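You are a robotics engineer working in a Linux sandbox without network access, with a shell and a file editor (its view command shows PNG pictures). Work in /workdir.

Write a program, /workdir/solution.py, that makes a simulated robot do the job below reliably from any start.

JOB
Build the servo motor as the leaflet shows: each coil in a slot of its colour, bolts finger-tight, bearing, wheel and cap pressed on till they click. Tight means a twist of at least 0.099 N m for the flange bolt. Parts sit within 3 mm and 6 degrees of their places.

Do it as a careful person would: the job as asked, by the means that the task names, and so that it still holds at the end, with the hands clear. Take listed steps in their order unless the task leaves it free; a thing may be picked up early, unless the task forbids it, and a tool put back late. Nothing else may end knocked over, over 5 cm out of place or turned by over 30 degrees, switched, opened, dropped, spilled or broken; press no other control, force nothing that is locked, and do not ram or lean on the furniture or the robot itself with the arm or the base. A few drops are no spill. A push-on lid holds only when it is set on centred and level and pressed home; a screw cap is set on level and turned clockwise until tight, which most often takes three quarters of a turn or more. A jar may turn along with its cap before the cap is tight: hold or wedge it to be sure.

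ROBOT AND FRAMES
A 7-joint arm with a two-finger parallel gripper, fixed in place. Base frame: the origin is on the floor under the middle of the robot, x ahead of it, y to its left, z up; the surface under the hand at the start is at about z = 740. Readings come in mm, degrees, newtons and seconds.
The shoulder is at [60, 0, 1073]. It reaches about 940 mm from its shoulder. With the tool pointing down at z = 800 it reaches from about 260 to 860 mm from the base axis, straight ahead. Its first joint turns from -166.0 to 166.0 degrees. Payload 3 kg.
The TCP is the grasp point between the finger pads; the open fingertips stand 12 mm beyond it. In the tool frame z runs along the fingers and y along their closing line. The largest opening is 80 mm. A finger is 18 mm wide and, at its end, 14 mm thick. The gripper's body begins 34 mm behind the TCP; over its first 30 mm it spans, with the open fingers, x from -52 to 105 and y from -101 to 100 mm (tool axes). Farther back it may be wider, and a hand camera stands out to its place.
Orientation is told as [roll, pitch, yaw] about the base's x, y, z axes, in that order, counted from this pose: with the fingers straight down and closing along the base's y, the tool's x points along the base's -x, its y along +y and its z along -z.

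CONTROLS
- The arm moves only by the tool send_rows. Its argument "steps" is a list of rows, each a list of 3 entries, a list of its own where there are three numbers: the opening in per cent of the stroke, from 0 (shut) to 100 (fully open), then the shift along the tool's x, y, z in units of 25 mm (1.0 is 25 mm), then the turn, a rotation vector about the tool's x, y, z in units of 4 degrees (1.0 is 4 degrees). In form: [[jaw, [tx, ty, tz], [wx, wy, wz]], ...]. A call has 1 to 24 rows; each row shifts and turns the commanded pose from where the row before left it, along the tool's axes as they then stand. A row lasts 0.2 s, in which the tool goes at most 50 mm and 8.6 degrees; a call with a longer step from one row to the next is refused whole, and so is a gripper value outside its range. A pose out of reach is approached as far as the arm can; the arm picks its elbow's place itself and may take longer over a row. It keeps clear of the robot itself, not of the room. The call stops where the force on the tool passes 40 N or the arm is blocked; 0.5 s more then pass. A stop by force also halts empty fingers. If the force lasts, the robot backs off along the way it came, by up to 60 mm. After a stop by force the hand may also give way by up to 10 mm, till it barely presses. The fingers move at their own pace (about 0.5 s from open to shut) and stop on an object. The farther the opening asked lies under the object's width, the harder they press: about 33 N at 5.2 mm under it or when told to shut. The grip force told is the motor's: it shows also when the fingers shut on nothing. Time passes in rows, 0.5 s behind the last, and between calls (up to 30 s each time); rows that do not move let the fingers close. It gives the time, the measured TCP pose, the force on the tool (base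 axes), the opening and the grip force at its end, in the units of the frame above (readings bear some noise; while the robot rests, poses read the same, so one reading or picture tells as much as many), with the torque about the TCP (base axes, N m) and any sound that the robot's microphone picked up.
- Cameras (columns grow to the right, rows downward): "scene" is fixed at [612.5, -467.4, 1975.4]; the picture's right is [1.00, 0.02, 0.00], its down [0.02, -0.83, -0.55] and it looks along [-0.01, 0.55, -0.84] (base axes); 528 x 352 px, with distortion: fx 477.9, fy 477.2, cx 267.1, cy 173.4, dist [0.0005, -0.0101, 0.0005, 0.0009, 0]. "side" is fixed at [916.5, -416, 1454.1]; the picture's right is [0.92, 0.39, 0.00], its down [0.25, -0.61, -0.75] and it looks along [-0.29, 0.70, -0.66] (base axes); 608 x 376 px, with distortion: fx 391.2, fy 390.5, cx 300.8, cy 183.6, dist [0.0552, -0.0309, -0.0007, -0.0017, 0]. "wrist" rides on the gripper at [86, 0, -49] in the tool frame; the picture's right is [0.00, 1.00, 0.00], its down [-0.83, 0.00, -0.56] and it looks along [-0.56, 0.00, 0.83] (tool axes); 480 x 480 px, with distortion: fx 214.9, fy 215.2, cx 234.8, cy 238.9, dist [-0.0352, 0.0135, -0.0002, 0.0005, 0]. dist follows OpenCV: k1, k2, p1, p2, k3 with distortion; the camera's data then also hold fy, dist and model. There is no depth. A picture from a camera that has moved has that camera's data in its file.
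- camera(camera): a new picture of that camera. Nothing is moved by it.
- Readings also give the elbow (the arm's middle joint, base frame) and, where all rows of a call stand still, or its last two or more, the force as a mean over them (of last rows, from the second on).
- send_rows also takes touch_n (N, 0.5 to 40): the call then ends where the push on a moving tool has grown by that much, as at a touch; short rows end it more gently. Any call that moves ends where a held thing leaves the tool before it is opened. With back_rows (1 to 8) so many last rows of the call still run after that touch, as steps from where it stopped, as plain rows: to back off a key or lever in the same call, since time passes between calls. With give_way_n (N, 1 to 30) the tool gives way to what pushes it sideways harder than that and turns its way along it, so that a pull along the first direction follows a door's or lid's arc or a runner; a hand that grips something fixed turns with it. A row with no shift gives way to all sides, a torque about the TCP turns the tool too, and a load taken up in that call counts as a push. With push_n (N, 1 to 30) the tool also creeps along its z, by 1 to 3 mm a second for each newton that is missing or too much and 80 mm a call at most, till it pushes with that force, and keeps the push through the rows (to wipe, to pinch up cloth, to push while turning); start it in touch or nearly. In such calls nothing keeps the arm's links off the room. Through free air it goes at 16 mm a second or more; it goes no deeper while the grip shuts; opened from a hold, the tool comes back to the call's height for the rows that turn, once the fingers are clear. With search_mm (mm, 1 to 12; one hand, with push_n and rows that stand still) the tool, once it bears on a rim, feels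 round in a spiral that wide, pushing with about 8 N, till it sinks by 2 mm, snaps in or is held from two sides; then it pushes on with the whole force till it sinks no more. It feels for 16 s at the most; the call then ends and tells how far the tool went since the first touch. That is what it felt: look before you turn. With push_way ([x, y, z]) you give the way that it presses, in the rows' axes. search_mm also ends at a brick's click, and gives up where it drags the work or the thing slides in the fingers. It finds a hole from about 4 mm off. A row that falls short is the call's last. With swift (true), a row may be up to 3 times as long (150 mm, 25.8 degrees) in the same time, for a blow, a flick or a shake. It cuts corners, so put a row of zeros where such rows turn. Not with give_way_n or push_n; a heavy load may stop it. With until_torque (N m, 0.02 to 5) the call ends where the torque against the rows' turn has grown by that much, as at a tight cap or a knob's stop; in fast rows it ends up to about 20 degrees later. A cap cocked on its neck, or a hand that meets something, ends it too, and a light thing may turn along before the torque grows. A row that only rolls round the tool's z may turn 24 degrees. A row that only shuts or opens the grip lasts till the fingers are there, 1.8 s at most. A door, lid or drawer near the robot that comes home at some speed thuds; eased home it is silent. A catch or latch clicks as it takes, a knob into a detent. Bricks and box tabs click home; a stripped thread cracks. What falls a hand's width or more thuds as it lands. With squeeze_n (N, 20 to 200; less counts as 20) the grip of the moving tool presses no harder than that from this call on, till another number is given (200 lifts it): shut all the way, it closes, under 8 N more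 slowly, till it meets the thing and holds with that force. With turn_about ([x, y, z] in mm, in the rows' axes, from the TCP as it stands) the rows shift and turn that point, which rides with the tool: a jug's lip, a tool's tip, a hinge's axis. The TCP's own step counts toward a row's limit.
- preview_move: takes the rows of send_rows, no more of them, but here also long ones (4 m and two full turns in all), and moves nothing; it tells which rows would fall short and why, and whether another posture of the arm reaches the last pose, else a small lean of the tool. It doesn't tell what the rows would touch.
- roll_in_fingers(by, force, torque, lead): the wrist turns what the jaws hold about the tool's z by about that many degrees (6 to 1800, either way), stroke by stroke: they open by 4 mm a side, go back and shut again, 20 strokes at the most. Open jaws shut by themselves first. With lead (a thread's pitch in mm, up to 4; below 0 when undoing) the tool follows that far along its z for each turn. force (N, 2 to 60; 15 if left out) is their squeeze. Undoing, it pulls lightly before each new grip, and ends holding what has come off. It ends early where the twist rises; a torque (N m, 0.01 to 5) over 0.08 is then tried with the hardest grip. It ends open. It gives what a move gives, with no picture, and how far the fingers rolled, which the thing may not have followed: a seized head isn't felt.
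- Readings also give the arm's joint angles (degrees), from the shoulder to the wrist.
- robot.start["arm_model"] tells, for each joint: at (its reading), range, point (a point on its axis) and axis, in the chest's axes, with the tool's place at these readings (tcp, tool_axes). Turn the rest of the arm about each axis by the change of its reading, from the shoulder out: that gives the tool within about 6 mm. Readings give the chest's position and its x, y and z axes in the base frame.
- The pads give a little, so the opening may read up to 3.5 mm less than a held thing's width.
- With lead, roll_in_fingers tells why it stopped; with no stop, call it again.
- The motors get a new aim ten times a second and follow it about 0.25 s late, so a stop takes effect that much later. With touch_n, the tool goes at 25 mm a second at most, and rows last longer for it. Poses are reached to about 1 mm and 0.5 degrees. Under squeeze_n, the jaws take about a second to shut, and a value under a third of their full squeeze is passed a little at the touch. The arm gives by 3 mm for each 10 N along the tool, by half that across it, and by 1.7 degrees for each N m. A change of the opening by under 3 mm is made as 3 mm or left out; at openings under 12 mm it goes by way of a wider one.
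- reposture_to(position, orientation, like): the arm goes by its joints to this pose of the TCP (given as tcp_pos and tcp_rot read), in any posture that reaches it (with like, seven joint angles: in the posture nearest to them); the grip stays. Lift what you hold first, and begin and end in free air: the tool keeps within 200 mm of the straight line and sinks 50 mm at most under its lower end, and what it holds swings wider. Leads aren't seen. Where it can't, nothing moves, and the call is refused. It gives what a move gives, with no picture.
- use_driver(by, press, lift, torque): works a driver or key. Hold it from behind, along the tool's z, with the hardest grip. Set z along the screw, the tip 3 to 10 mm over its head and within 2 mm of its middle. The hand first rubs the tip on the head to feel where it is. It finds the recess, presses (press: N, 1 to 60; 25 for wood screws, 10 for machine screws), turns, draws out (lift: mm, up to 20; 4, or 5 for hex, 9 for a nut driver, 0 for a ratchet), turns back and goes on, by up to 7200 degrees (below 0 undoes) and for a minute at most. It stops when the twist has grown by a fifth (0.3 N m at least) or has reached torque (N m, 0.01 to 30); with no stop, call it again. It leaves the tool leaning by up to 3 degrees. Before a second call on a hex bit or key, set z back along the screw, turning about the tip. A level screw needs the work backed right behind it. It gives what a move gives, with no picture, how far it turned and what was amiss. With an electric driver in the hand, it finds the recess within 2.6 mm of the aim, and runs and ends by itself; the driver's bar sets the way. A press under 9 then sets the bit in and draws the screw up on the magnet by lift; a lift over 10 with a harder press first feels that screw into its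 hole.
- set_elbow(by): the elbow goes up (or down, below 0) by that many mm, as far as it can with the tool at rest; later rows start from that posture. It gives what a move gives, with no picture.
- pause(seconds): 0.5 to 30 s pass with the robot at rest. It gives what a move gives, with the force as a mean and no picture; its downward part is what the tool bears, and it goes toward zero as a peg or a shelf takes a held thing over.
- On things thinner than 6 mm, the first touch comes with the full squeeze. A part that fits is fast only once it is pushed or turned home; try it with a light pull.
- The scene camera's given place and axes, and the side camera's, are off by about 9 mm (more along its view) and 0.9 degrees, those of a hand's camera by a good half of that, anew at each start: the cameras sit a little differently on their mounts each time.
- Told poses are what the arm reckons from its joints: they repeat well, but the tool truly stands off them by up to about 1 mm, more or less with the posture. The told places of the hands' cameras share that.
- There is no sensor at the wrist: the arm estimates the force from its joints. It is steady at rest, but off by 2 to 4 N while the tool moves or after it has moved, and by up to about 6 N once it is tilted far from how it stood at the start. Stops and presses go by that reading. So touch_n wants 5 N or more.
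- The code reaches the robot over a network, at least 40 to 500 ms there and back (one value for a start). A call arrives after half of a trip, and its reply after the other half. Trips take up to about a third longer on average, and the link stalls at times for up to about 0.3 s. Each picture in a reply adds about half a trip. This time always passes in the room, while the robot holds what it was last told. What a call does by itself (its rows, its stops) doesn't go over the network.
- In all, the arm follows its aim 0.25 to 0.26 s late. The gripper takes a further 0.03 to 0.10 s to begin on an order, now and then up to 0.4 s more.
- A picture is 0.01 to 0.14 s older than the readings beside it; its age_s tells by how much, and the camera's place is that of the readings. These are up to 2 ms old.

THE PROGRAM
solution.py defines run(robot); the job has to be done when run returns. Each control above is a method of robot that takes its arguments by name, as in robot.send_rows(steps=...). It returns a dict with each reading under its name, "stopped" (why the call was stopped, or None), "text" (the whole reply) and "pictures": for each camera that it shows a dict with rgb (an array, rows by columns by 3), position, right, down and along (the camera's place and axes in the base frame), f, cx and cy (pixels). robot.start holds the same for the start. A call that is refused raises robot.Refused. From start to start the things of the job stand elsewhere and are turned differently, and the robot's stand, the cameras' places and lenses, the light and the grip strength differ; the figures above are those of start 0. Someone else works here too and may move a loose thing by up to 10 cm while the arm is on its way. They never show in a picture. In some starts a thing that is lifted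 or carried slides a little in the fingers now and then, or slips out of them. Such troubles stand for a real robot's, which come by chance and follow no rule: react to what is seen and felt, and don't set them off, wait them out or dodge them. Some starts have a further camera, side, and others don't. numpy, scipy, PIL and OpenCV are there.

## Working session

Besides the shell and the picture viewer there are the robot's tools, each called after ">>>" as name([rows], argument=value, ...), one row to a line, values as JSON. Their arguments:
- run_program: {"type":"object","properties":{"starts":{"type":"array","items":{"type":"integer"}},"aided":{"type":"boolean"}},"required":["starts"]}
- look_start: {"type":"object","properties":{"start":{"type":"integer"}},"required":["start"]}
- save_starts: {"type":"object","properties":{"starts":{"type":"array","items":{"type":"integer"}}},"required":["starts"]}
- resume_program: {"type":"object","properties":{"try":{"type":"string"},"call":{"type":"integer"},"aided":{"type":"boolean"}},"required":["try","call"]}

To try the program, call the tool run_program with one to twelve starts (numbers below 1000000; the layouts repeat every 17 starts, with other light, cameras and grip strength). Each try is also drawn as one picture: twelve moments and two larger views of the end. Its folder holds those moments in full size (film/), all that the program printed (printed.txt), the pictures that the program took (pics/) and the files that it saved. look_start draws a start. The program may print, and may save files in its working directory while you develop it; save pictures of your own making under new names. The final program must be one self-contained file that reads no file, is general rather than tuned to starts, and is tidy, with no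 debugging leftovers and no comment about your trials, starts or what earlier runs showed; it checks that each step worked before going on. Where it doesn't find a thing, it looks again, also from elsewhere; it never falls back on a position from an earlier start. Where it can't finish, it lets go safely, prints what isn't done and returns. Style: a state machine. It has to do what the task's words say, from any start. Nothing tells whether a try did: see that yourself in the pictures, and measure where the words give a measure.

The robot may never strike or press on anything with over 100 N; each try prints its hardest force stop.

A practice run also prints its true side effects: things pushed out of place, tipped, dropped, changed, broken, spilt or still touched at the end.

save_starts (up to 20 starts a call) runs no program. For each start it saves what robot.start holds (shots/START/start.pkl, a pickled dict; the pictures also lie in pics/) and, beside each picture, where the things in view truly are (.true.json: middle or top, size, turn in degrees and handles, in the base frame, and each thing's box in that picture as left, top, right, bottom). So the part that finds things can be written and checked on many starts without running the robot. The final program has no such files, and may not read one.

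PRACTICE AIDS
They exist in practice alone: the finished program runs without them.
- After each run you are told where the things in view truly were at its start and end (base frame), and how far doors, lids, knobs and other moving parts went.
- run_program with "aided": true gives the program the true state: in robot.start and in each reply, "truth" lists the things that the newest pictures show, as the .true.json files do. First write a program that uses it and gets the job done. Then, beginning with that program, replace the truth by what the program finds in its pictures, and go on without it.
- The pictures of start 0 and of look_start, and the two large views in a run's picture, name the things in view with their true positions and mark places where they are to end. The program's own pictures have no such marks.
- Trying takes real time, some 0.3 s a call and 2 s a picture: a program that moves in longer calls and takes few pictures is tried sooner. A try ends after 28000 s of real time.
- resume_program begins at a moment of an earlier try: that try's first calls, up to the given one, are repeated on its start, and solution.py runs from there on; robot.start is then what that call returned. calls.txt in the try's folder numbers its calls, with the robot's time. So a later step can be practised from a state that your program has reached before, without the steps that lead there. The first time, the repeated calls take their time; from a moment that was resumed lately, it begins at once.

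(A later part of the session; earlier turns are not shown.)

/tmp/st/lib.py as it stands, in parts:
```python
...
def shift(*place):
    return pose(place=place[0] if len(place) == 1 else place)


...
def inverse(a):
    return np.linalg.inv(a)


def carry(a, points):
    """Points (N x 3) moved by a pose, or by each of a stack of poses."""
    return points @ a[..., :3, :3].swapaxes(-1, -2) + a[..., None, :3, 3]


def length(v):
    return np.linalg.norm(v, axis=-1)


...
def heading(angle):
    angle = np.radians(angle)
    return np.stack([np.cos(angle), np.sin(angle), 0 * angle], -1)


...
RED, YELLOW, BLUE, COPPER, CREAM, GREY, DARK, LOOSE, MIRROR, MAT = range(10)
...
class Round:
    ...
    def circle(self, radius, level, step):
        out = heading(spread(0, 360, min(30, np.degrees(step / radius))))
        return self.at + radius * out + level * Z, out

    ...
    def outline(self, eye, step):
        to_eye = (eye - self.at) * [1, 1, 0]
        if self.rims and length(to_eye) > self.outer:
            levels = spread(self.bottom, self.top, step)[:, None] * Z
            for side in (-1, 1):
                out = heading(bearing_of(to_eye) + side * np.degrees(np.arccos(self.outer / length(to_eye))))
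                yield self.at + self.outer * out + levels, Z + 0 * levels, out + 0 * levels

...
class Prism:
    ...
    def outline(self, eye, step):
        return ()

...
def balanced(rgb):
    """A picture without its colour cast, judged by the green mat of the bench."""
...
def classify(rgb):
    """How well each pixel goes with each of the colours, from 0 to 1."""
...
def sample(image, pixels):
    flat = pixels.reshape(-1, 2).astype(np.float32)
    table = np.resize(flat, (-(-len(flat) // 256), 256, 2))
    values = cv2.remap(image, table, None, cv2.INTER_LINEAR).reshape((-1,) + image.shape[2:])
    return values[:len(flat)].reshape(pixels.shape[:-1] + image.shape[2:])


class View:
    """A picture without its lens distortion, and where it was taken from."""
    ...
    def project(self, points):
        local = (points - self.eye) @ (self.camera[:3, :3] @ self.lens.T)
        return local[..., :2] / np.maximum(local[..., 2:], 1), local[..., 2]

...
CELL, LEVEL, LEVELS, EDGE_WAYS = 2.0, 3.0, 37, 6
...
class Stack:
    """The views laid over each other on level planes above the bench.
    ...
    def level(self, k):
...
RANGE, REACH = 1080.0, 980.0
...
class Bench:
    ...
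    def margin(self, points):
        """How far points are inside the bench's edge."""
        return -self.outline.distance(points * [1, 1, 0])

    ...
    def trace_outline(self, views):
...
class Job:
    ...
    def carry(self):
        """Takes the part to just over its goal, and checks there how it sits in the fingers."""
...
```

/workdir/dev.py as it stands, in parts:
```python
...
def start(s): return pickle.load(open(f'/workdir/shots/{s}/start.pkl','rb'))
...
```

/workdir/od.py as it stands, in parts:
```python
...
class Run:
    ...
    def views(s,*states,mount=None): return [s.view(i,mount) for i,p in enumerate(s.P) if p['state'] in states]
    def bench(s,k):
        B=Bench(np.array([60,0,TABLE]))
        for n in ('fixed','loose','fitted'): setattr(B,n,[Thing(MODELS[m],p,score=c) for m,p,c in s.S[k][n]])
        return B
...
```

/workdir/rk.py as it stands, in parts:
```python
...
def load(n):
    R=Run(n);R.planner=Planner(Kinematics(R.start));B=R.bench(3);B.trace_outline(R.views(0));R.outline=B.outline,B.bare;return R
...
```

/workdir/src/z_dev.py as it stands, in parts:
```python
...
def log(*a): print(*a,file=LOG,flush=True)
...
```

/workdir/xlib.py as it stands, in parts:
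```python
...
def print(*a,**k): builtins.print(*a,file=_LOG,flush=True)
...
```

```bash
cd /workdir; cat src/h_search.py src/g_fit.py src/d_models.py; cat st.py
```

```text
# ---------------------------------------------------------------------------------------------------------- searching

CELL, LEVEL, LEVELS, EDGE_WAYS = 2.0, 3.0, 37, 6
CHANNELS = MAT + 1 + EDGE_WAYS


class Stack:
    """The views laid over each other on level planes above the bench.

    What truly lies on a plane shows sharp there. Each cell holds its colours and its edges, by direction.
    """

    def __init__(self, views, things, frame, sides):
        self.frame = frame @ shift(-sides[0] / 2, -sides[1] / 2, 0)
        self.size = int(sides[0] / CELL), int(sides[1] / CELL)
        self.cells = np.zeros((LEVELS, self.size[1], self.size[0], CHANNELS), np.uint8)
        self.filled, self.sources = set(), []
        places = carry(self.frame, grid(spread(0, sides[0], 20), spread(0, sides[1], 20), [0]))
        for view in views:
            if view.covers(places).any():
                rays = view.rays(grid(np.arange(0, view.size[1], 2), np.arange(0, view.size[0], 2))[:, ::-1] + 0.5)
                reach = np.min([thing.cast(view.eye, rays) for thing in things] + [np.full(len(rays), 1e4)], 0)
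                floor, weight = (cv2.resize(values.reshape(view.size[1] // 2, -1).astype(np.float32), view.size,
                                            interpolation=cv2.INTER_NEAREST)
                                 for values in (view.eye[2] + reach * rays[:, 2], np.maximum(-rays[:, 2], 0) ** 4))
                for thing in things:
                    for pixel in view.project(carry(thing.pose, visible_contours(thing, view, things)[0]))[0]:
                        cv2.circle(weight, pixel.round().astype(int), 2, 0, -1)
                weight *= view.clear * (300 / max(view.eye[2] - TABLE, 100)) ** 2
                self.sources.append((view, floor, np.dstack([view.rgb * weight[..., None], weight])))

    def level(self, k):
        if k not in self.filled:
            self.filled.add(k)
            origin, total = self.frame[:3, 3] + k * LEVEL * Z, np.zeros((*self.size[::-1], 4), np.float32)
            for view, floor, image in self.sources:
                if view.eye[2] > origin[2] + 20:
                    warp = view.lens @ view.camera[:3, :3].T @ np.c_[CELL * self.frame[:3, :2], origin - view.eye]
                    shown = cv2.copyTo(image, (floor < origin[2] + 2.5).view(np.uint8))
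                    total += cv2.warpPerspective(shown, warp, self.size, flags=cv2.INTER_LINEAR | cv2.WARP_INVERSE_MAP)
            mean, known = total[..., :3] / (total[..., 3:] + 1e-6), total[..., 3:] > 0.01
            xx, xy, yy = cv2.split(cv2.GaussianBlur(slopes(mean, 0.5), (0, 0), 0.6))
            edges = [np.sqrt(np.maximum((yy - xx) * np.cos(2 * a) - 2 * xy * np.sin(2 * a), 0))
                     for a in np.arange(EDGE_WAYS, dtype=np.float32) * np.pi / EDGE_WAYS]
            inside = cv2.erode(known.view(np.uint8), np.ones((5, 5), np.uint8))[..., None]
            self.cells[k, ..., :MAT + 1] = classify(mean) * known
            self.cells[k, ..., MAT + 1:] = 255 * ramp(np.dstack(edges), 0.1, 0.9) * inside
        return self.cells[k]

    def places(self, mask):
        return carry(self.frame, CELL * np.argwhere(mask)[:, ::-1] @ np.eye(2, 3))

    def share(self, channel, points):
        """How much of a channel shows at points on the bench."""
        return sample(self.level(0)[..., channel], carry(inverse(self.frame), points)[:, :2] / CELL).mean() / 255

    def offsets(self, points, channels):
        steps = np.round(points / [CELL, CELL, LEVEL]).astype(np.int32)
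        return ((steps[..., 2] * self.size[1] + steps[..., 1]) * self.size[0] + steps[..., 0]) * CHANNELS + channels

    def search(self, model, ups, seeds):
        """Yields the likeliest poses of a model that rests on one of the seeds with one of its 'ups' pointing up."""
        poses, points, channels = templates(model, ups)
        seeds = carry(inverse(self.frame), seeds)
        for k in np.unique(np.add.outer(np.unique((points[..., 2] / LEVEL).round()), (0, 1, 2, 3))):
            self.level(int(k))
        offsets, starts, flat = self.offsets(points, channels), self.offsets(seeds, 0), self.cells.reshape(-1)

        def total(ways, spots, columns):
            return sum(flat.take(column[ways] + starts[spots], mode='clip').astype(np.int32) for column in columns)

        def leading(sums, keep):
            return np.argpartition(sums, -keep)[-keep:] if len(sums) > keep else np.arange(len(sums))

        first = [leading(total(way, slice(None), offsets.T[:12]), 200000 // len(poses)) for way in range(len(poses))]
        ways, spots = np.repeat(np.arange(len(poses)), len(first[0])), np.concatenate(first)
        kept = leading(total(ways, spots, offsets.T[:36]), 20000)
        ways, spots = ways[kept], spots[kept]
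        sums, out = total(ways, spots, offsets.T), []
        while len(out) < 100 and sums.any():
            i = sums.argmax()
            out.append(Thing(model, self.frame @ shift(seeds[spots[i]]) @ poses[ways[i]]))
            facing = poses[:, :3, 2 if model.period == 0 else 0:3]
            alike = (facing * facing[ways[i]]).sum(1).min(1) > 0.85
            rivals = sum(length(thing.middle - out[-1].middle) < 0.6 * model.radius for thing in out)
            sums[(length(seeds[spots] - seeds[spots[i]]) < 0.5 * model.radius) & (alike[ways] | (rivals >= 5))] = 0
            yield Thing(model, out[-1].pose)


def upright(up):
    """The least turn that brings a direction to point up."""
    axis = np.cross(up, Z)
    return turn(unit(axis) if length(axis) > 1e-6 else X, angle_between(np.array(up, float), Z))


def resting(model, up):
    """The pose of a model that rests on the ground over the origin with one of its directions pointing up."""
    lean = upright(np.array(up, float))
    return shift(-(lean[:3, :3] @ model.middle) * [1, 1, 0] - Z * carry(lean, model.shell)[:, 2].min()) @ lean


@functools.lru_cache(maxsize=None)
def templates(model, ups):
    """Resting poses of a model over the origin, with points that show from above and the channel that each wants."""
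    random, out = np.random.default_rng(0), []
    for up in ups:
        thing = Thing(model, resting(model, up))
        eye, axes = 2000 * Z, thing.pose[:3, :3]

        def showing(points):
            return (thing.cast(eye, unit(points - eye)) > length(points - eye)) & (points[:, 2] < (LEVELS - 4) * LEVEL)

        edges, ways, outs = model.contours(carry(inverse(thing.pose), eye[None])[0])
        edges, ways, faces = carry(thing.pose, edges), ways @ axes.T, carry(thing.pose, model.points)
        sharp = random.choice(np.flatnonzero(showing(edges + 0.3 * outs @ axes.T) & (abs(ways[:, 2]) < 0.8)), 64)
        plain = random.choice(np.flatnonzero(showing(faces + 0.5 * Z) & (model.normals @ axes[2] > 0.3)), 36)
        beside = np.concatenate([edges[sharp] + side * unit(np.cross(ways[sharp], Z)) for side in (-5, 5)])
        beside = random.choice(beside[np.isinf(thing.cast(eye, unit(beside - eye)))], 24)
        points, order = np.r_[edges[sharp], faces[plain], beside], random.permutation(124)
        period = model.period if abs(up[2]) == 1 else 360
        for yaw in spread(0, period, min(18, np.degrees(4.5 / model.radius))):
            channels = MAT + 1 + np.round((bearing_of(ways[sharp]) + yaw) / 180 * EDGE_WAYS).astype(int) % EDGE_WAYS
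            out.append(((turn(Z, yaw) @ thing.pose)[None], carry(turn(Z, yaw), points)[None, order],
                        np.r_[channels, model.colours[plain], [MAT] * 24][None, order]))
    return joined(out)


# ------------------------------------------------------------------------------------------------ fitting the models

def visible_contours(thing, view, others):
    points, ways, outs = thing.model.contours(carry(inverse(thing.pose), view.eye[None])[0])
    seen = view.sees(carry(thing.pose, points + 0.3 * outs), [thing, *others])
    return points[seen], ways[seen]


def visible_faces(thing, view, others):
    """Which of a thing's surface points show in a view, and how many pixels each stands for."""
    model = thing.model
    points, normals = carry(thing.pose, model.points), model.normals @ thing.pose[:3, :3].T
    facing = (unit(view.eye - points) * normals).sum(1)
    seen = np.flatnonzero(facing > 0.1)
    seen = seen[view.sees(points[seen] + 0.2 * normals[seen], [thing, *others])]
    return seen, facing[seen] * (1.4 * model.step * view.lens[0, 0] / view.project(points[seen])[1]) ** 2


def contrast_across(view, pixels, across):
    xx, xy, yy = np.moveaxis(sample(view.features()[1], pixels), -1, 0)
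    nx, ny = across[..., 0], across[..., 1]
    return np.sqrt(np.maximum((xx - yy) * (nx * nx - ny * ny) + 4 * xy * nx * ny, 0))


def grope(thing, views, others, doubt, axes=np.eye(3), rounds=5, tries=120):
    """Tries poses at random around a thing's own, ever nearer to the best, for its colours and edges to agree."""
    random, model = np.random.default_rng(0), thing.model
    centre, start, change, width = shift(model.middle), thing.pose, np.zeros(6), np.array(doubt, float)
    for i in range(rounds):
        if i % 3 == 0:
            probes = []
            for view in views:
                (faces, areas), (edges, ways) = visible_faces(thing, view, others), visible_contours(thing, view, others)
                if len(faces) > 4 and len(edges) > 4:
                    faces, some = random.choice(faces, 60, p=areas / areas.sum()), random.choice(len(edges), 90)
                    ends = view.project(carry(thing.pose, np.stack([edges[some], edges[some] + ways[some]])))[0]
                    probes.append((view, np.r_[model.points[faces], edges[some]], model.colours[faces],
                                   unit(ends[1] - ends[0]) @ [[0, 1], [-1, 0]], np.sqrt(areas.sum())))
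            if not probes:
                return
        changes = change + width * random.normal(size=(tries, 6)) * (np.arange(tries) > 0)[:, None]
        poses = nudge(start @ centre, changes[:, :3] @ axes.T, changes[:, 3:] @ axes.T) @ inverse(centre)
        merit = -0.004 * ((changes / doubt) ** 2).sum(1)
        for view, points, colours, across, size in probes:
            pixels = view.project(carry(poses, points))[0]
            column, row = np.clip(pixels[:, :60].round(), 0, np.subtract(view.size, 1)).astype(int).transpose(2, 0, 1)
            agree = view.features()[0][row, column, colours].mean(1) / 255
            agree += ramp(contrast_across(view, pixels[:, 60:], across), 0.1, 0.8).mean(1)
            merit += agree * size / sum(probe[4] for probe in probes)
        best = np.argsort(merit)[::-1][:tries // 12]
        change = np.average(changes[best], 0, np.arange(len(best), 0, -1) ** 2)
        width = 0.25 * width + 0.7 * changes[best].std(0)
        thing.pose = nudge(start @ centre, axes @ change[:3], axes @ change[3:]) @ inverse(centre)


def nearest_edges(view, points, ways, window):
    """For model edges in the room: their normals in the picture, the way in pixels to a like edge, and its contrast."""
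    pixels, depth = view.project(points)
    along = view.project(points + ways)[0] - pixels
    across = unit(along) @ [[0, 1], [-1, 0]]
    step = max(0.5, window / 4)
    offsets = np.arange(-np.ceil(2 * window / step) - 1, np.ceil(2 * window / step) + 2) * step
    contrast = contrast_across(view, pixels[:, None] + offsets[:, None] * across[:, None], across[:, None])
    before, middle, after = contrast[:, :-2], contrast[:, 1:-1], contrast[:, 2:]
    merit = (middle >= before) * (middle > after) * middle / (middle + 0.7) * np.exp(-offsets[1:-1] ** 2 / window ** 2)
    best = np.arange(len(points)), merit.argmax(1)
    bend = np.maximum(2 * middle[best] - before[best] - after[best], 1e-6)
    found = offsets[1:-1][best[1]] + step * np.clip((after[best] - before[best]) / (2 * bend), -0.5, 0.5)
    extent = np.minimum(length(along) * depth / view.lens[0, 0], 1)
    return across, found, ramp(middle[best], 0.12, 0.7) * (merit[best] > 0), extent


def edge_equations(thing, view, contours, window):
    """How edges move in the picture with a shift and a turn of the thing, how far they should, and their weights."""
    points, ways = carry(thing.pose, contours[0]), contours[1] @ thing.pose[:3, :3].T
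    across, found, contrast, extent = nearest_edges(view, points, ways, window)
    local = (points - view.eye) @ view.camera[:3, :3]
    scale = view.lens[0, 0] / local[:, 2:]
    slope = scale * np.c_[across, -(across * local[:, :2]).sum(1) / local[:, 2]] @ view.camera[:3, :3].T
    rows = np.c_[slope, np.radians(np.cross(points - thing.middle, slope))]
    share = np.minimum(thing.model.step * scale[:, 0] * extent / 6, 1)
    return rows, found, share * contrast / (0.4 ** 2 + 0.1 * window ** 2 + found ** 2)


def fit(thing, views, others, doubt, windows=(2, 1.3, 1, 1), axes=np.eye(3), prior=None):
    """Moves a thing till its edges lie on those in the views, and gives how sure its pose is then.

    'doubt' tells how far it may be from the prior pose: in shifts along the given axes and in turns about them.
    """
    frame = np.kron(np.eye(2), axes)
    firmness = frame @ np.diag(1 / np.square(doubt, dtype=float)) @ frame.T
    prior, centre = thing.pose if prior is None else prior, shift(thing.model.middle)
    for i, window in enumerate(windows):
        if i % 2 == 0:
            contours = [visible_contours(thing, view, others) for view in views]
        normal, right = firmness.copy(), firmness @ np.concatenate(difference(thing.pose @ centre, prior @ centre))
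        for view, seen in zip(views, contours):
            if len(seen[0]) > 5:
                rows, found, weights = edge_equations(thing, view, seen, window)
                normal += rows.T @ (weights[:, None] * rows)
                right += rows.T @ (weights * found)
        change = np.linalg.solve(normal, right)
        thing.pose = nudge(thing.pose @ centre, change[:3], change[3:]) @ inverse(centre)
    return np.sqrt(np.diag(frame.T @ inverse(normal) @ frame))


def agreement(thing, view, others):
    """How well a view bears a thing out, in its edges and in its colours, and how many pixels of it show there."""
    model, axes = thing.model, thing.pose[:3, :3]
    (seen, areas), contours = visible_faces(thing, view, others), visible_contours(thing, view, others)
    if len(seen) < 5 or len(contours[0]) < 5:
        return 0.0, 0.0, 0.0
    pixels, depth = view.project(carry(thing.pose, model.points[seen]))
    colours = sample(view.features()[0], pixels)[np.arange(len(pixels)), model.colours[seen]] / 255
    parts = [(colours * areas)[part].sum() / areas[part].sum()
             for part in (model.colours[seen] == colour for colour in set(model.colours[seen]))
             if areas[part].sum() > 0.08 * areas.sum()]
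    _, found, contrast, extent = nearest_edges(view, carry(thing.pose, contours[0]), contours[1] @ axes.T, 1.0)
    edges = np.average(contrast * np.exp(-(found / (0.9 + 40 / depth.mean())) ** 2), weights=extent + 1e-6)
    return edges, np.exp(np.log(np.add(parts, 0.05) / 1.05).mean()), areas.sum()


def rate(thing, views, others):
    """How well the views bear a thing out, from 0 to 1; None where they do not show its place."""
    edges, colours, areas = np.transpose([agreement(thing, view, others) for view in views] or [(0, 0, 0)])
    return thing.model.weight * np.average(edges * colours, weights=areas) if areas.sum() > 40 else None


def best_views(thing, views, others, count=6):
    """The views that show most of a thing."""
    points = carry(thing.pose, thing.model.shell[::max(1, len(thing.model.shell) // 40)])
    worth = [view.sees(points, others).mean() ** 2 / length(view.eye - thing.middle) for view in views]
    return [views[i] for i in np.argsort(worth)[::-1][:count] if worth[i] > 0.08 * max(worth)]


# --------------------------------------------------------------------------------------------------------- the things

LUG_RADIUS = 65.7
LUG_PLACES = LUG_RADIUS * heading(np.arange(45, 360, 90))


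def coil_model(colour):
    pieces = [wedge(-7.5, 4, 8, 12.3, 3, 53, COPPER), wedge(4, 10.5, 13.2, 15.5, 45, 61, colour)]
    pieces += [wedge(-10.5, -7.5, 8.3, 9.1, *span) for span in ((0, 10, colour), (10, 45, MIRROR), (45, 56, colour))]
    pieces += [wedge(4, 10.5, 13.2, 15.5, *span) for span in ((0, 10, colour), (10, 45, MIRROR))]
    return Model(COLOUR_NAMES[colour] + ' coil', pieces, 360, 2.0)


COILS = {colour: coil_model(colour) for colour in COLOUR_NAMES}
RING = Model('busbar ring', [Round(40.5, 0, 13.5, LOOSE, 27)], 0, 3.0, weight=0.68)
ROTOR = Model('rotor', [Round(6, 0, 46, GREY), Round(15.8, 33.5, 43, GREY), Round(25, 46, 81, GREY),
                        Round(8, 81, 108, GREY), Round(6, 108, 127, GREY), Round(4, 127, 141, GREY)], 0, 2.5, shiny=True)
BEARING = Model('bearing', [Round(15.8, 0, 9.5, GREY, 13), Round(13, 0, 9.4, DARK, 9, rims=''),
                            Round(9, 0, 9.5, GREY, 6.2)], 0, 1.8, shiny=True)
REAR = Model('rear housing', [Round(56.3, 0, 37, GREY, rims='t'), Round(62, 0, 30, GREY, 50, rims=''),
                              Round(22, 37, 52, GREY, 6.5)]
             + [Round(9, 0, 37, GREY, 4.5, at) for at in LUG_PLACES], 90, 3.0)
BOLT = Model('bolt', [Round(3.7, 0, 22, LOOSE), Round(3.7, 22, 47, LOOSE), Round(7.8, 47, 49, LOOSE),
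                      Round(6.8, 49, 57, LOOSE)], 0, 1.5)
WHEEL = Model('wheel', [Round(13.9, 0, 8.8, LOOSE, 3.9)], 0, 1.8, weight=0.68)
CAP = Model('cap', [Round(25.9, 0, 32.5, RED), Round(24.3, 32.5, 34.5, RED, rims='t')], 0, 3.0, weight=0.75)

HOUSING = Model('housing', [block(-90, 90, -90, 90, 0, 9, GREY), block(-70, 70, -70, 70, 39, 49, GREY),
                            Round(53.5, 49, 95, GREY, 51, rims='t'), Round(58, 49, 91, GREY, 53, rims=''),
                            Round(62.3, 49, 83, GREY, 57, rims=''), Round(25.5, 49, 60, GREY, 16.5, rims='t'),
                            Round(16.5, 39, 49.5, GREY, 7, rims='t')]
                + [Round(9, 49, 91, GREY, 3.6, at, 't') for at in LUG_PLACES]
                + [Round(7, 9, 54, GREY, at=at, rims='') for at in grid([-60, 60], [-60, 60])]
                + [Round(7, 9, 15, GREY, at=at, rims='t') for at in grid([-80, 80], [-80, 80])], 90, 4.0)
MOTOR = Model('finished motor', [Round(75, 49, 148, GREY), Round(10, 148, 160, GREY)], 0, 8.0)
TRAY = Model('tray', [block(-107, 107, -99.5, 99.5, 0, 3.5, GREY, 'b')]
             + [block(*wall, 0, 11.5, GREY, 't') for wall in ((-107, 107, -99.5, -97), (-107, 107, 97, 99.5),
                                                            (-107, -104.5, -99, 99), (104.5, 107, -99, 99))], 180, 5.0)
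RACK = Model('rack', [block(-92, 92, -16, 16, 0, 3, CREAM)], 180, 4.0)
POST = Model('rack post', [Round(11, 0, 29.5, CREAM, 4.2, rims='t')], 0, 2.5)
STAND = Model('rotor stand', [block(-34, 34, -34, 34, 0, 3, CREAM), Round(22, 3, 39, CREAM, 6.75, rims='t')], 90, 3.0)
LEAFLET = Model('leaflet', [Prism([(0, 5), (1, 5), (156, 275), (155, 275)], 0, 420, CREAM),
                            Prism([(1, 0), (200, 0), (158, 273)], 0, 420, MIRROR, rims='')], 360, 7.0)
"planner stress test: parts dropped or moved near where they stood. args: seed, minutes"
import sys,time,pickle;sys.path.insert(0,'/workdir')
from lib import *
np.set_printoptions(suppress=True,linewidth=200,precision=2)
D=pickle.load(open('states.pkl','rb'));M={m.name:m for m in [HOUSING,LEAFLET,TRAY,RACK,POST,STAND,REAR,CAP,RING,ROTOR,BEARING,WHEEL,BOLT,*COILS.values()]}
def case(seed):
    r=np.random.default_rng(seed);L=seed%17;d=D[L]
    kind=r.choice(['coil','rotor','bolt','other'],p=[.4,.15,.25,.2])
    n=r.choice([k for k in dict(coil=range(11,20),rotor=[9],bolt=range(3,7),other=[1,2,7,8,10])[kind] if k in d['S']] or [19]);S=d['S'][n]
    J=Job.__new__(Job);J.planner=Planner(Kinematics(d['start']));J.bench=B=Bench(J.planner.kinematics.shoulder*[1,1,0]+TABLE*Z)
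    B.outline,B.bare=Prism(d['corners'],-1e4,1e4,MAT),d['bare']
    for k in('fixed','loose','fitted'): setattr(B,k,[Thing(M[m],p,c) for m,p,c in S[k]])
    J.steps=STEPS[-n:];J.slots=S['slots'];J.hold=None;J.failures,J.misses=Counter(),Counter()
    J.part=p=min((t for t in B.loose if t.model.name==S['part'][0]),key=lambda t:length(t.pose[:3,3]-S['part'][1][:3,3]));m=p.model;c=p.middle
    ups=[(1,0,.08)] if m is BOLT else [X] if m is ROTOR else [Z,Z,X] if m is CAP else [Z,X,-X,-X,(.29,1,0),(.29,-1,0)] if m in COILS.values() else [Z]
    up=ups[r.integers(len(ups))]
    for i in range(300):
        at=c*[1,1,0]+heading(r.uniform(0,360))*r.uniform(10,100)+TABLE*Z
        at=B.ground(at[None],B.supports(*B.loose))[0]
        p.pose=shift(at)@turn(Z,r.uniform(0,360))@resting(m,up)
        if at[2]<TABLE+5 and B.margin(at[None])[0]>25 and gaps(carry(p.pose,m.shell),B.things(p),5.).min()>-.3: break
    return J,f'{seed} L{L} {m.name} up{np.array(up)} {p.middle.round()}'
if __name__=='__main__':
  t0=time.time();seed=int(sys.argv[1])
  while time.time()-t0<60*float(sys.argv[2]):
    J,text=case(seed);seed+=1;p=J.part;way=[];ok=False
    for J.attempts in range(1,9):
        J.part=p;r=J.prepare().__name__
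        if r=='inspect': way.append('N:'+J.part.model.name[:4]);r=J.prepare().__name__
        if r=='rake': J.part.pose=shift(J.stroke[1])@J.part.pose;way.append(f'rake{length(J.stroke[1]):.0f}');J.failures.pop(J.part,0)
        elif r=='approach':
            P=J.plan;way.append(f'{"HOME" if J.target.home else "move"}(w{P.grip.width:.0f} g{P.grip.cost:.0f} p{P.pick.cost:.0f})');J.part.pose=P.goal;J.planner.uses[round(P.grip.width)]+=1
            if J.target.home: ok=True;break
        else: way.append(r)
    print('ok  ' if ok else 'FAIL',text,*way,flush=True)
```

```bash
cd /workdir; cat > q.py <<'E'
from od import *
R=Run('019_start135')
print([ (i,s['name']) for i,s in enumerate(R.S[:6])])
V=R.views(0);print(len(V))
B=R.bench(2)
B.trace_outline(R.views(0,1))
print(B.outline.corners[:,:2])
P=np.array([[137,408,740],[180,361,740],[39,715,740.]]);print(B.margin(P))
st=Stack(V,[],shift(B.base),(2*RANGE,2*RANGE))
m=st.level(0)[...,MAT]
im=cv2.cvtColor(m,cv2.COLOR_GRAY2BGR)
for p in P:
    u=carry(inverse(st.frame),p[None])[0,:2]/CELL;cv2.circle(im,u.astype(int),8,(0,0,255),2)
cs=carry(inverse(st.frame),np.c_[B.outline.corners[:,:2],np.full(len(B.outline.corners),740)])[:,:2]/CELL
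cv2.polylines(im,[cs.astype(np.int32)],True,(0,255,0),2)
sc=cv2.resize(R.start['pictures']['scene']['rgb'][:,:,::-1],None,fx=1.5,fy=1.5)
im=cv2.resize(im[::-1],(800,800));o=np.zeros((800,1600,3),np.uint8);o[:,:800]=im;o[:sc.shape[0],800:800+sc.shape[1]]=sc
cv2.imwrite('v/a.png',o)
E
timeout 300 python3 q.py; grep -n -A1 '^STUDY' runs/019_start135/log.txt | cut -c1-300; grep -n 'coil\[' runs/019_start135/log.txt | head -3 | cut -c1-900
```

```text
[(0, 'survey'), (1, 'study'), (2, 'choose'), (3, 'inspect'), (4, 'prepare'), (5, 'approach')]
5
[[ 686. -170.]
 [ 740. -122.]
 [1110.  252.]
 [1070.  382.]
 [1014.  506.]
 [ 978.  564.]
 [ 852.  680.]
 [ 260. 1060.]
 [ 204. 1070.]
 [ 184. 1028.]
 [ 174.  764.]
 [ 288.  208.]
 [ 658. -162.]]
[-107.75  -75.07 -142.09]
13:STUDY [1] real62 cpu18
14-   #12 t35 send7  [394.1 461.6 955.9] F [-0.9  1.7 -0.2] w 80.2 
25:   rear housing[790. 278. 766.]t0s0.61 cap[581. 217. 757.]t0s0.56 busbar ring[450. 335. 747.]t0s0.51 rotor[599. 422. 811.]t0s0.60 red coil[431. 587. 771.]t0s0.57 yellow coil[327. 348. 770.]t0s0.63 yellow coil[359. 662. 771.]t0s0.55 yellow coil[258. 504. 770.]t0s0.55 blue coil[332. 559. 771.]t0s0.58 blue coil[166. 805. 751.]t90s0.37 bearing[379. 238. 745.]t0s0.64 wheel[612. 279. 744.]t0s0.55 bolt[506. 543. 745.]t85s0.49 bolt[508. 430. 745.]t85s0.47 bolt[303. 234. 745.]t85s0.46 bolt[537. 377. 746.]t85s0.27 housing[389. 460. 788.]t0s0.59 [(np.int64(10), np.int64(2)), (np.int64(50), np.int64(0)), (np.int64(90), np.int64(1))]
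92:   rear housing[790. 278. 766.]t0s0.61 cap[580. 217. 757.]t0s0.58 busbar ring[450. 335. 747.]t0s0.53 rotor[599. 422. 810.]t0s0.60 yellow coil[327. 348. 770.]t0s0.63 yellow coil[360. 663. 770.]t0s0.49 yellow coil[257. 504. 770.]t0s0.57 blue coil[333. 559. 770.]t0s0.48 blue coil[166. 805. 751.]t90s0.37 bearing[379. 238. 745.]t0s0.65 wheel[612. 279. 744.]t0s0.55 bolt[507. 543. 746.]t85s0.38 bolt[508. 431. 746.]t85s0.51 bolt[302. 234. 746.]t85s0.44 bolt[537. 377. 746.]t85s0.27 housing[389. 460. 788.]t0s0.59 
124:   rear housing[789. 278. 766.]t0s0.63 cap[581. 217. 757.]t0s0.57 busbar ring[451. 335. 747.]t0s0.54 rotor[599. 422. 810.]t0s0.59 yellow coil[328. 348. 770.]t0s0.64 yellow coil[360. 663. 770.]t0s0.49 yellow coil[257. 504. 770.]t0s0.57 blue coil[333. 559. 770.]t0s0.48 blue coil[166. 805. 751.]t90s0.37 bearing[380. 237. 745.]t0s0.68 wheel[612. 279. 744.]t0s0.57 bolt[508. 544. 746.]t85s0.40 bolt[509. 431. 746.]t85s0.46 bolt[302. 234. 746.]t85s0.43 bolt[537. 377. 746.]t85s0.27 housing[389. 460. 788.]t0s0.59 
```

View /workdir/v/a.png

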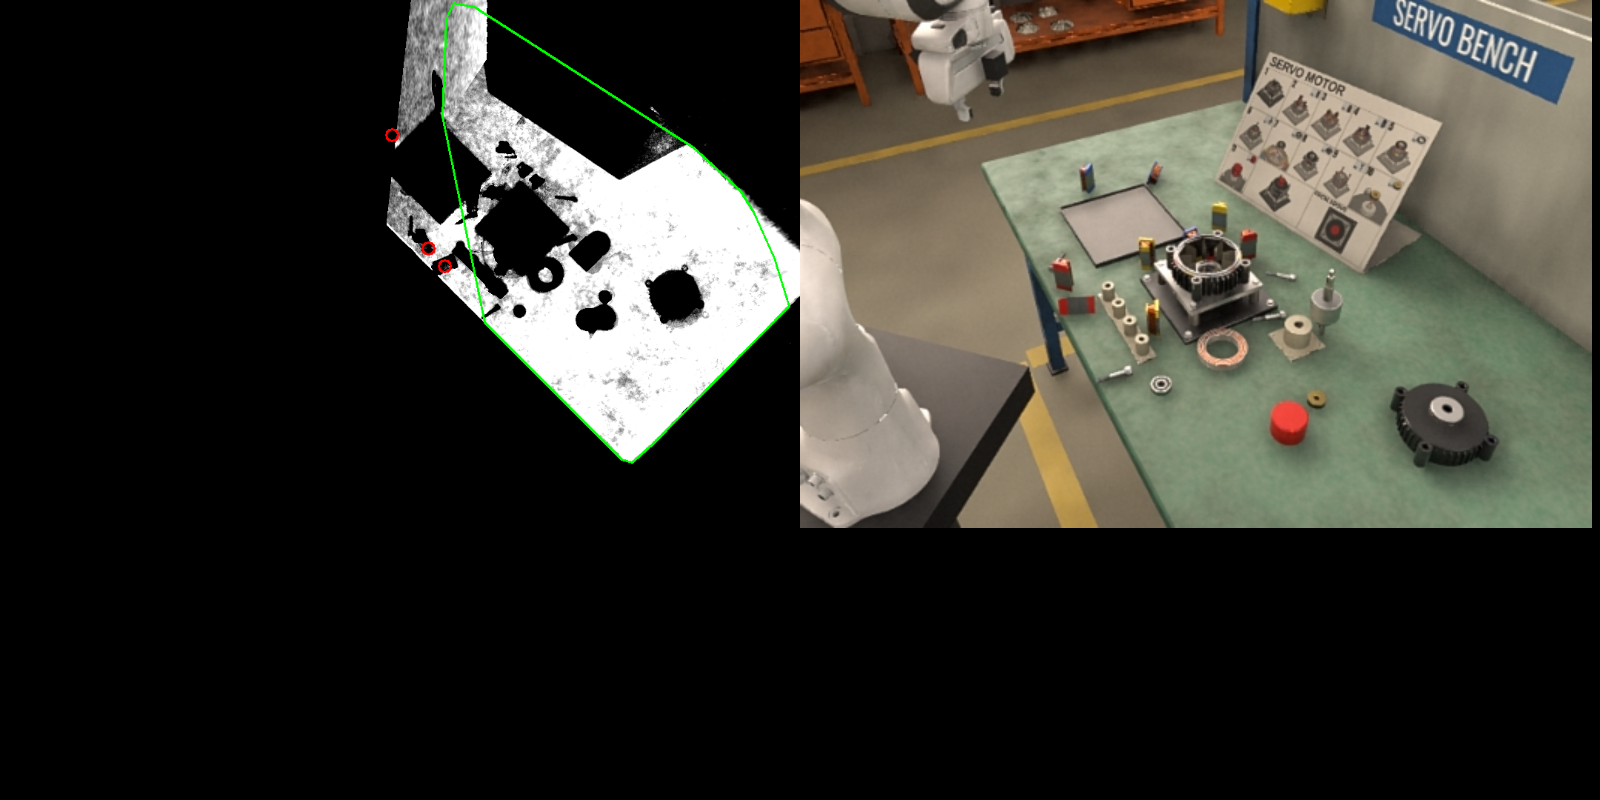

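```bash
cd /workdir; cat > q.py <<'E'
from od import *
R=Run('019_start135')
V=R.views(0)
sc=View(R.start['pictures']['scene'])
ims=[]
for v in [sc]+V:
    a=cv2.resize(v.rgb[:,:,::-1],(300,300));m=cv2.resize(cv2.cvtColor(classify(v.rgb)[...,MAT],cv2.COLOR_GRAY2BGR),(300,300))
    ims.append(np.vstack([a,m]))
cv2.imwrite('v/a.png',np.hstack(ims))
angles = np.arange(-70, 111, 5.0)
places = np.array([60,0,740]) + heading(angles)[:, None] * np.arange(300, 900, 20.0)[:, None]
print(np.c_[angles,(sample(classify(sc.rgb), sc.project(places)[0])[..., MAT] > 128).mean(1)].T)
for i in range(3):
    raw=cv2.imdecode(R.P[i]['rgb'],1);b=balanced(raw)
    print(np.median(b.reshape(-1,3),0),np.median(raw.reshape(-1,3),0))
E
timeout 300 python3 q.py
```

```text
[[-70.   -65.   -60.   -55.   -50.   -45.   -40.   -35.   -30.   -25.   -20.   -15.   -10.    -5.     0.     5.    10.    15.    20.    25.    30.    35.    40.    45.    50.    55.    60.    65.
   70.    75.    80.    85.    90.    95.   100.   105.   110.  ]
 [  0.     0.     0.     0.     0.     0.     0.     0.     0.     0.     0.     0.     0.     0.     0.     0.1    0.77   0.9    0.63   0.67   0.97   0.87   0.7    0.43   0.4    0.37   0.23   0.37
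    0.2    0.23   0.07   0.03   0.07   0.1    0.     0.03   0.03]]
[125. 138. 119.] [125. 136. 113.]
[122. 131. 115.] [122. 130. 109.]
[107. 128. 112.] [107. 128. 107.]
```

View /workdir/v/a.png

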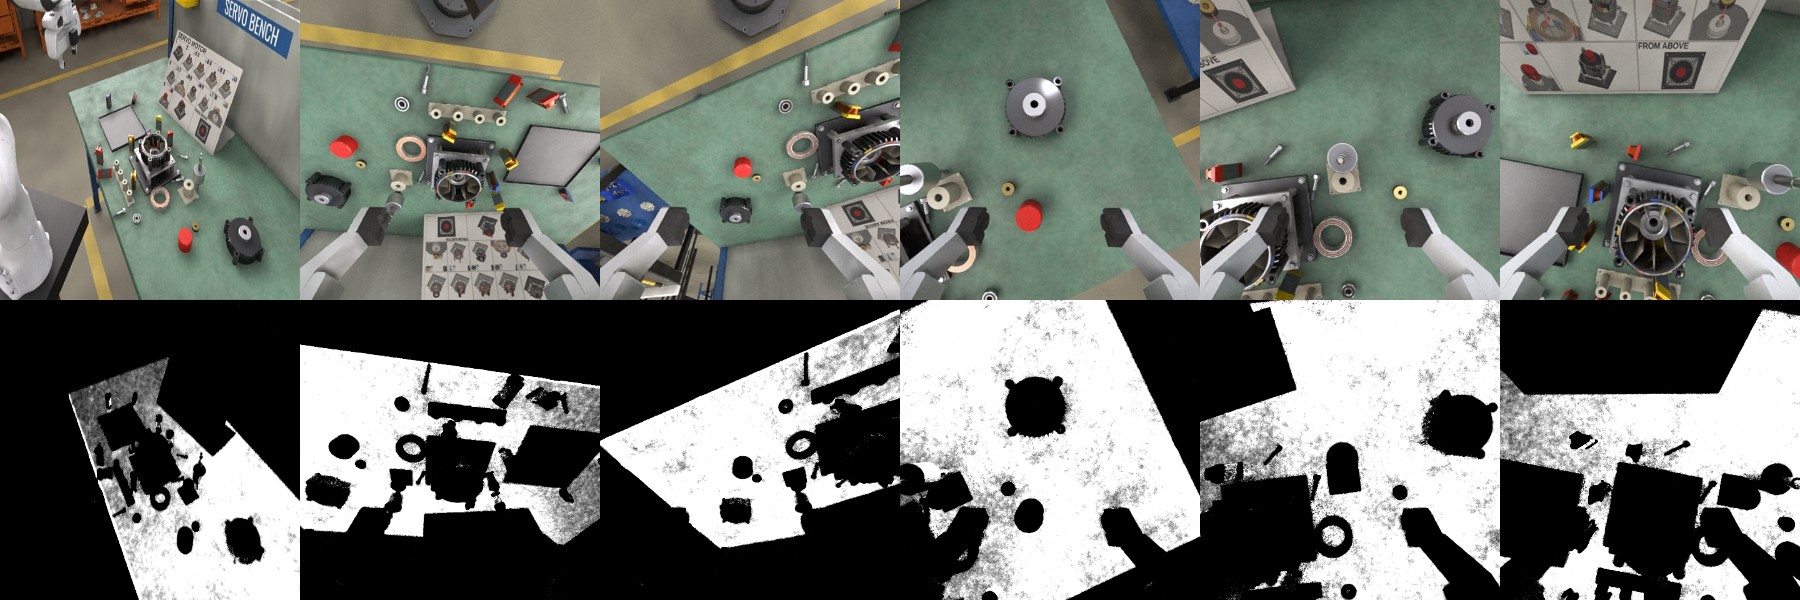

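```bash
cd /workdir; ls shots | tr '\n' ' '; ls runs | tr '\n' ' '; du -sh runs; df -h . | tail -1
```

```text
0 1 10 100 101 102 103 104 105 106 107 108 109 11 110 111 112 113 114 115 116 117 118 119 12 13 14 15 16 2 3 4 5 6 7 8 9 002_start0 003_start0 003_start17 003_start34 004_start0 005_start0 006_start0 007_start0 008_start0 009_start0 009_start1 009_start10 009_start11 009_start2 009_start3 009_start4 009_start5 009_start6 009_start7 009_start8 009_start9 010_start2 010_start7 011_start2 011_start7 012_start12 012_start13 012_start14 012_start15 012_start16 012_start51 012_start53 012_start54 012_start57 012_start58 012_start59 012_start60 013_start13 014_start68 014_start69 014_start70 014_start72 014_start73 014_start74 014_start76 014_start84 016_start74 017_start101 017_start85 017_start86 017_start87 017_start88 017_start91 017_start94 017_start95 018_start102 018_start106 018_start107 018_start109 018_start110 018_start111 018_start113 018_start118 019_start119 019_start121 019_start124 019_start131 019_start132 019_start133 019_start134 019_start135 5.0G	runs
/dev/vda        252G  6.6G   75G   9% /
```

```bash
cd /workdir; cat > q.py <<'E'
from od import *
import glob
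S={}
for f in glob.glob('shots/*/start.pkl'): S[int(f.split('/')[1])]=pickle.load(open(f,'rb'))['pictures']['scene']
for f in glob.glob('runs/01[2-9]*/log.pkl'):
    s=int(f.split('start')[1].split('/')[0])
    if s not in S: S[s]=pickle.load(open(f,'rb'))['start']['pictures']['scene']
pickle.dump(S,open('/tmp/scenes.pkl','wb'))
angles = np.arange(-70, 111, 5.0)
places = np.array([60,0,740]) + heading(angles)[:, None] * np.arange(300, 900, 20.0)[:, None]
for L in range(17):
    o=[]
    for s in sorted(S):
        if s%17==L:
            sc=View(S[s]);m=sample(classify(sc.rgb), sc.project(places)[0])[..., MAT]
            r=[]
            for th in(128,40):
                a=angles[(m>th).mean(1)>.25];r.append(f'{a.min():.0f}:{a.max():.0f}')
            o.append(f'{s} '+'/'.join(r))
    print(L,' | '.join(o))
E
timeout 500 python3 q.py
```

```text
0 0 -10:85/-10:85 | 68 -15:95/-15:95 | 85 -10:90/-10:90 | 102 -5:90/-5:90 | 119 -10:90/-10:90
1 1 0:95/0:100 | 69 0:95/0:95 | 86 -10:90/-10:90 | 103 -15:90/-15:90
2 2 -10:105/-10:105 | 70 -15:105/-15:105 | 87 -15:95/-15:95 | 104 -15:90/-15:90 | 121 -5:100/-5:100
3 3 -10:105/-10:105 | 88 0:105/0:110 | 105 -10:100/-10:100
4 4 -60:50/-60:50 | 72 -45:40/-45:40 | 106 -60:40/-60:40
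5 5 -55:40/-55:40 | 73 -55:45/-55:45 | 107 -60:25/-60:25 | 124 -65:30/-65:30
6 6 -10:110/-10:110 | 74 10:105/10:110 | 91 10:110/10:110 | 108 -10:105/-10:105
7 7 0:95/0:95 | 109 0:100/0:100
8 8 -20:95/-20:95 | 76 -20:100/-20:100 | 110 -15:105/-15:105
9 9 5:105/5:105 | 94 -10:95/-10:95 | 111 0:95/0:95
10 10 -5:100/-5:100 | 95 -5:105/-5:105 | 112 -15:95/-15:95
11 11 -10:85/-10:85 | 113 -10:85/-10:85
12 12 -5:100/-5:100 | 114 -15:100/-15:100 | 131 -10:100/-10:100
13 13 -15:100/-15:100 | 115 0:95/0:100 | 132 -5:100/-5:100
14 14 -15:90/-15:90 | 116 -10:90/-10:90 | 133 -5:100/-5:105
15 15 -15:100/-15:100 | 100 -15:85/-15:85 | 117 -10:95/-10:95 | 134 -10:95/-10:95
16 16 5:105/5:105 | 84 5:105/5:105 | 101 -10:100/-10:100 | 118 5:100/5:100 | 135 10:65/10:105
```

```bash
cd /workdir; cat > q.py <<'E'
from od import *
import glob
def outl(m,st,base,th,bridge):
    mask=ndimage.binary_opening(m>th,np.ones((5,5)))
    near=ndimage.distance_transform_edt(~mask)*CELL<=bridge
    patches,_=ndimage.label(near)
    patch=mask&(patches==1+np.bincount(patches[mask])[1:].argmax())
    mat=st.places(patch);mat=mat[length(mat-base)<RANGE,:2].astype(np.float32)
    return cv2.approxPolyDP(cv2.convexHull(mat),4,True)[:,0]
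ims=[]
for f in sorted(glob.glob('runs/01[4789]*/log.pkl')):
    n=f.split('/')[1];R=Run(n);V=R.views(0,1);base=np.array([60,0,740.])
    st=Stack(V,[],shift(base),(2*RANGE,2*RANGE));m=st.level(0)[...,MAT].copy()
    a,b=outl(m,st,base,128,0),outl(m,st,base,64,40)
    im=cv2.cvtColor(m,cv2.COLOR_GRAY2BGR)
    for c,col in((a,(0,0,255)),(b,(0,255,0))):
        cs=carry(inverse(st.frame),np.c_[c,np.full(len(c),740)])[:,:2]/CELL
        cv2.polylines(im,[cs.astype(np.int32)],True,col,4)
    im=cv2.resize(im[::-1,300:],(195,270),interpolation=cv2.INTER_AREA);cv2.putText(im,n[9:],(0,260),0,.6,(0,255,255),2);ims.append(im)
    print(n,round(cv2.contourArea(a)/1e3),round(cv2.contourArea(b)/1e3),np.round(cv2.minAreaRect(b)[1]),end=' | ')
    del R,V,st
while len(ims)%8: ims.append(ims[0]*0)
cv2.imwrite('v/a.png',np.vstack([np.hstack(ims[i:i+8]) for i in range(0,len(ims),8)]))
E
timeout 570 python3 q.py
```

```text
014_start68 826 831 [ 721. 1317.] | 014_start69 838 845 [ 688. 1320.] | Traceback (most recent call last):
  File "/workdir/q.py", line 14, in <module>
    a,b=outl(m,st,base,128,0),outl(m,st,base,64,40)
        ~~~~^^^^^^^^^^^^^^^^^
  File "/workdir/q.py", line 7, in outl
    patch=mask&(patches==1+np.bincount(patches[mask])[1:].argmax())
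                           ~~~~~~~~~~~~~~~~~~~~~~~~~~~~~~~~~~~~~^^
ValueError: attempt to get argmax of an empty sequence
```

View /workdir/v/a.png

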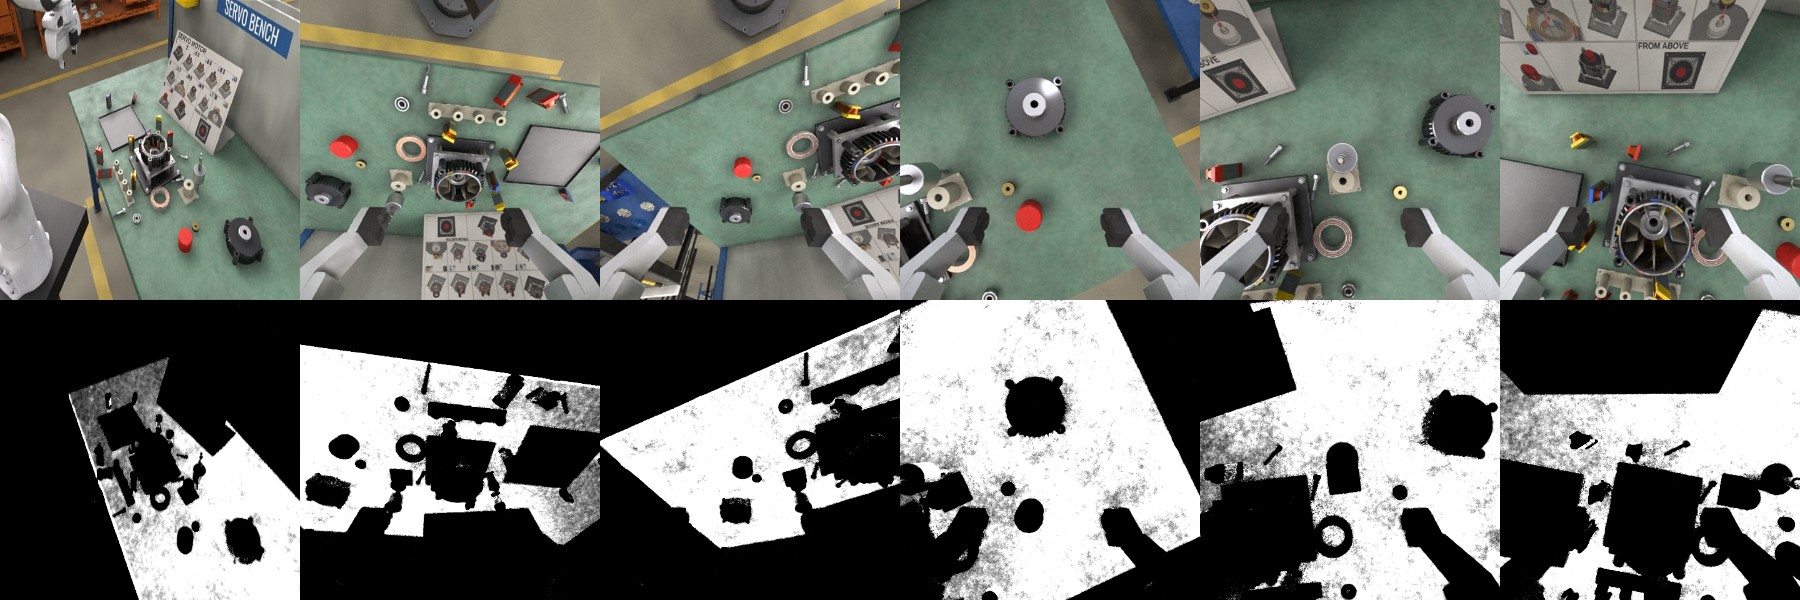

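```bash
cd /workdir; sed -i "s/n=f.split('\/')\[1\];R=Run(n)/n=f.split('\/')[1]\n    if n=='014_start70': continue\n    R=Run(n)/" q.py; timeout 570 python3 q.py
```

```text
014_start68 826 831 [ 721. 1317.] | 014_start69 838 845 [ 688. 1320.] | 014_start72 851 860 [1317.  743.] | 014_start73 828 833 [1314.  708.] | 014_start74 903 906 [ 733. 1316.] | 014_start76 932 938 [ 740. 1322.] | 014_start84 880 883 [ 749. 1323.] | 017_start101 875 888 [ 742. 1315.] | 017_start85 820 824 [ 715. 1316.] | 017_start86 841 849 [ 707. 1317.] | 017_start87 903 909 [ 743. 1320.] | 017_start88 878 882 [ 740. 1318.] | 017_start91 909 917 [ 746. 1321.] | 017_start94 842 852 [ 723. 1321.] | 017_start95 896 902 [ 744. 1316.] | 018_start102 822 834 [ 720. 1319.] | 018_start106 838 846 [1311.  740.] | 018_start107 818 826 [ 698. 1317.] | 018_start109 845 847 [ 709. 1320.] | 018_start110 935 943 [ 746. 1327.] | 018_start111 844 849 [ 717. 1321.] | 018_start113 840 846 [ 702. 1320.] | 018_start118 879 891 [ 739. 1318.] | 019_start119 823 829 [ 716. 1320.] | 019_start121 896 902 [ 733. 1317.] | 019_start124 816 823 [1315.  694.] | 019_start131 935 940 [ 742. 1315.] | 019_start132 895 901 [ 742. 1320.] | 019_start133 895 902 [ 730. 1314.] | 019_start134 894 899 [ 750. 1319.] | 019_start135 664 859 [ 745. 1314.] | 
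```

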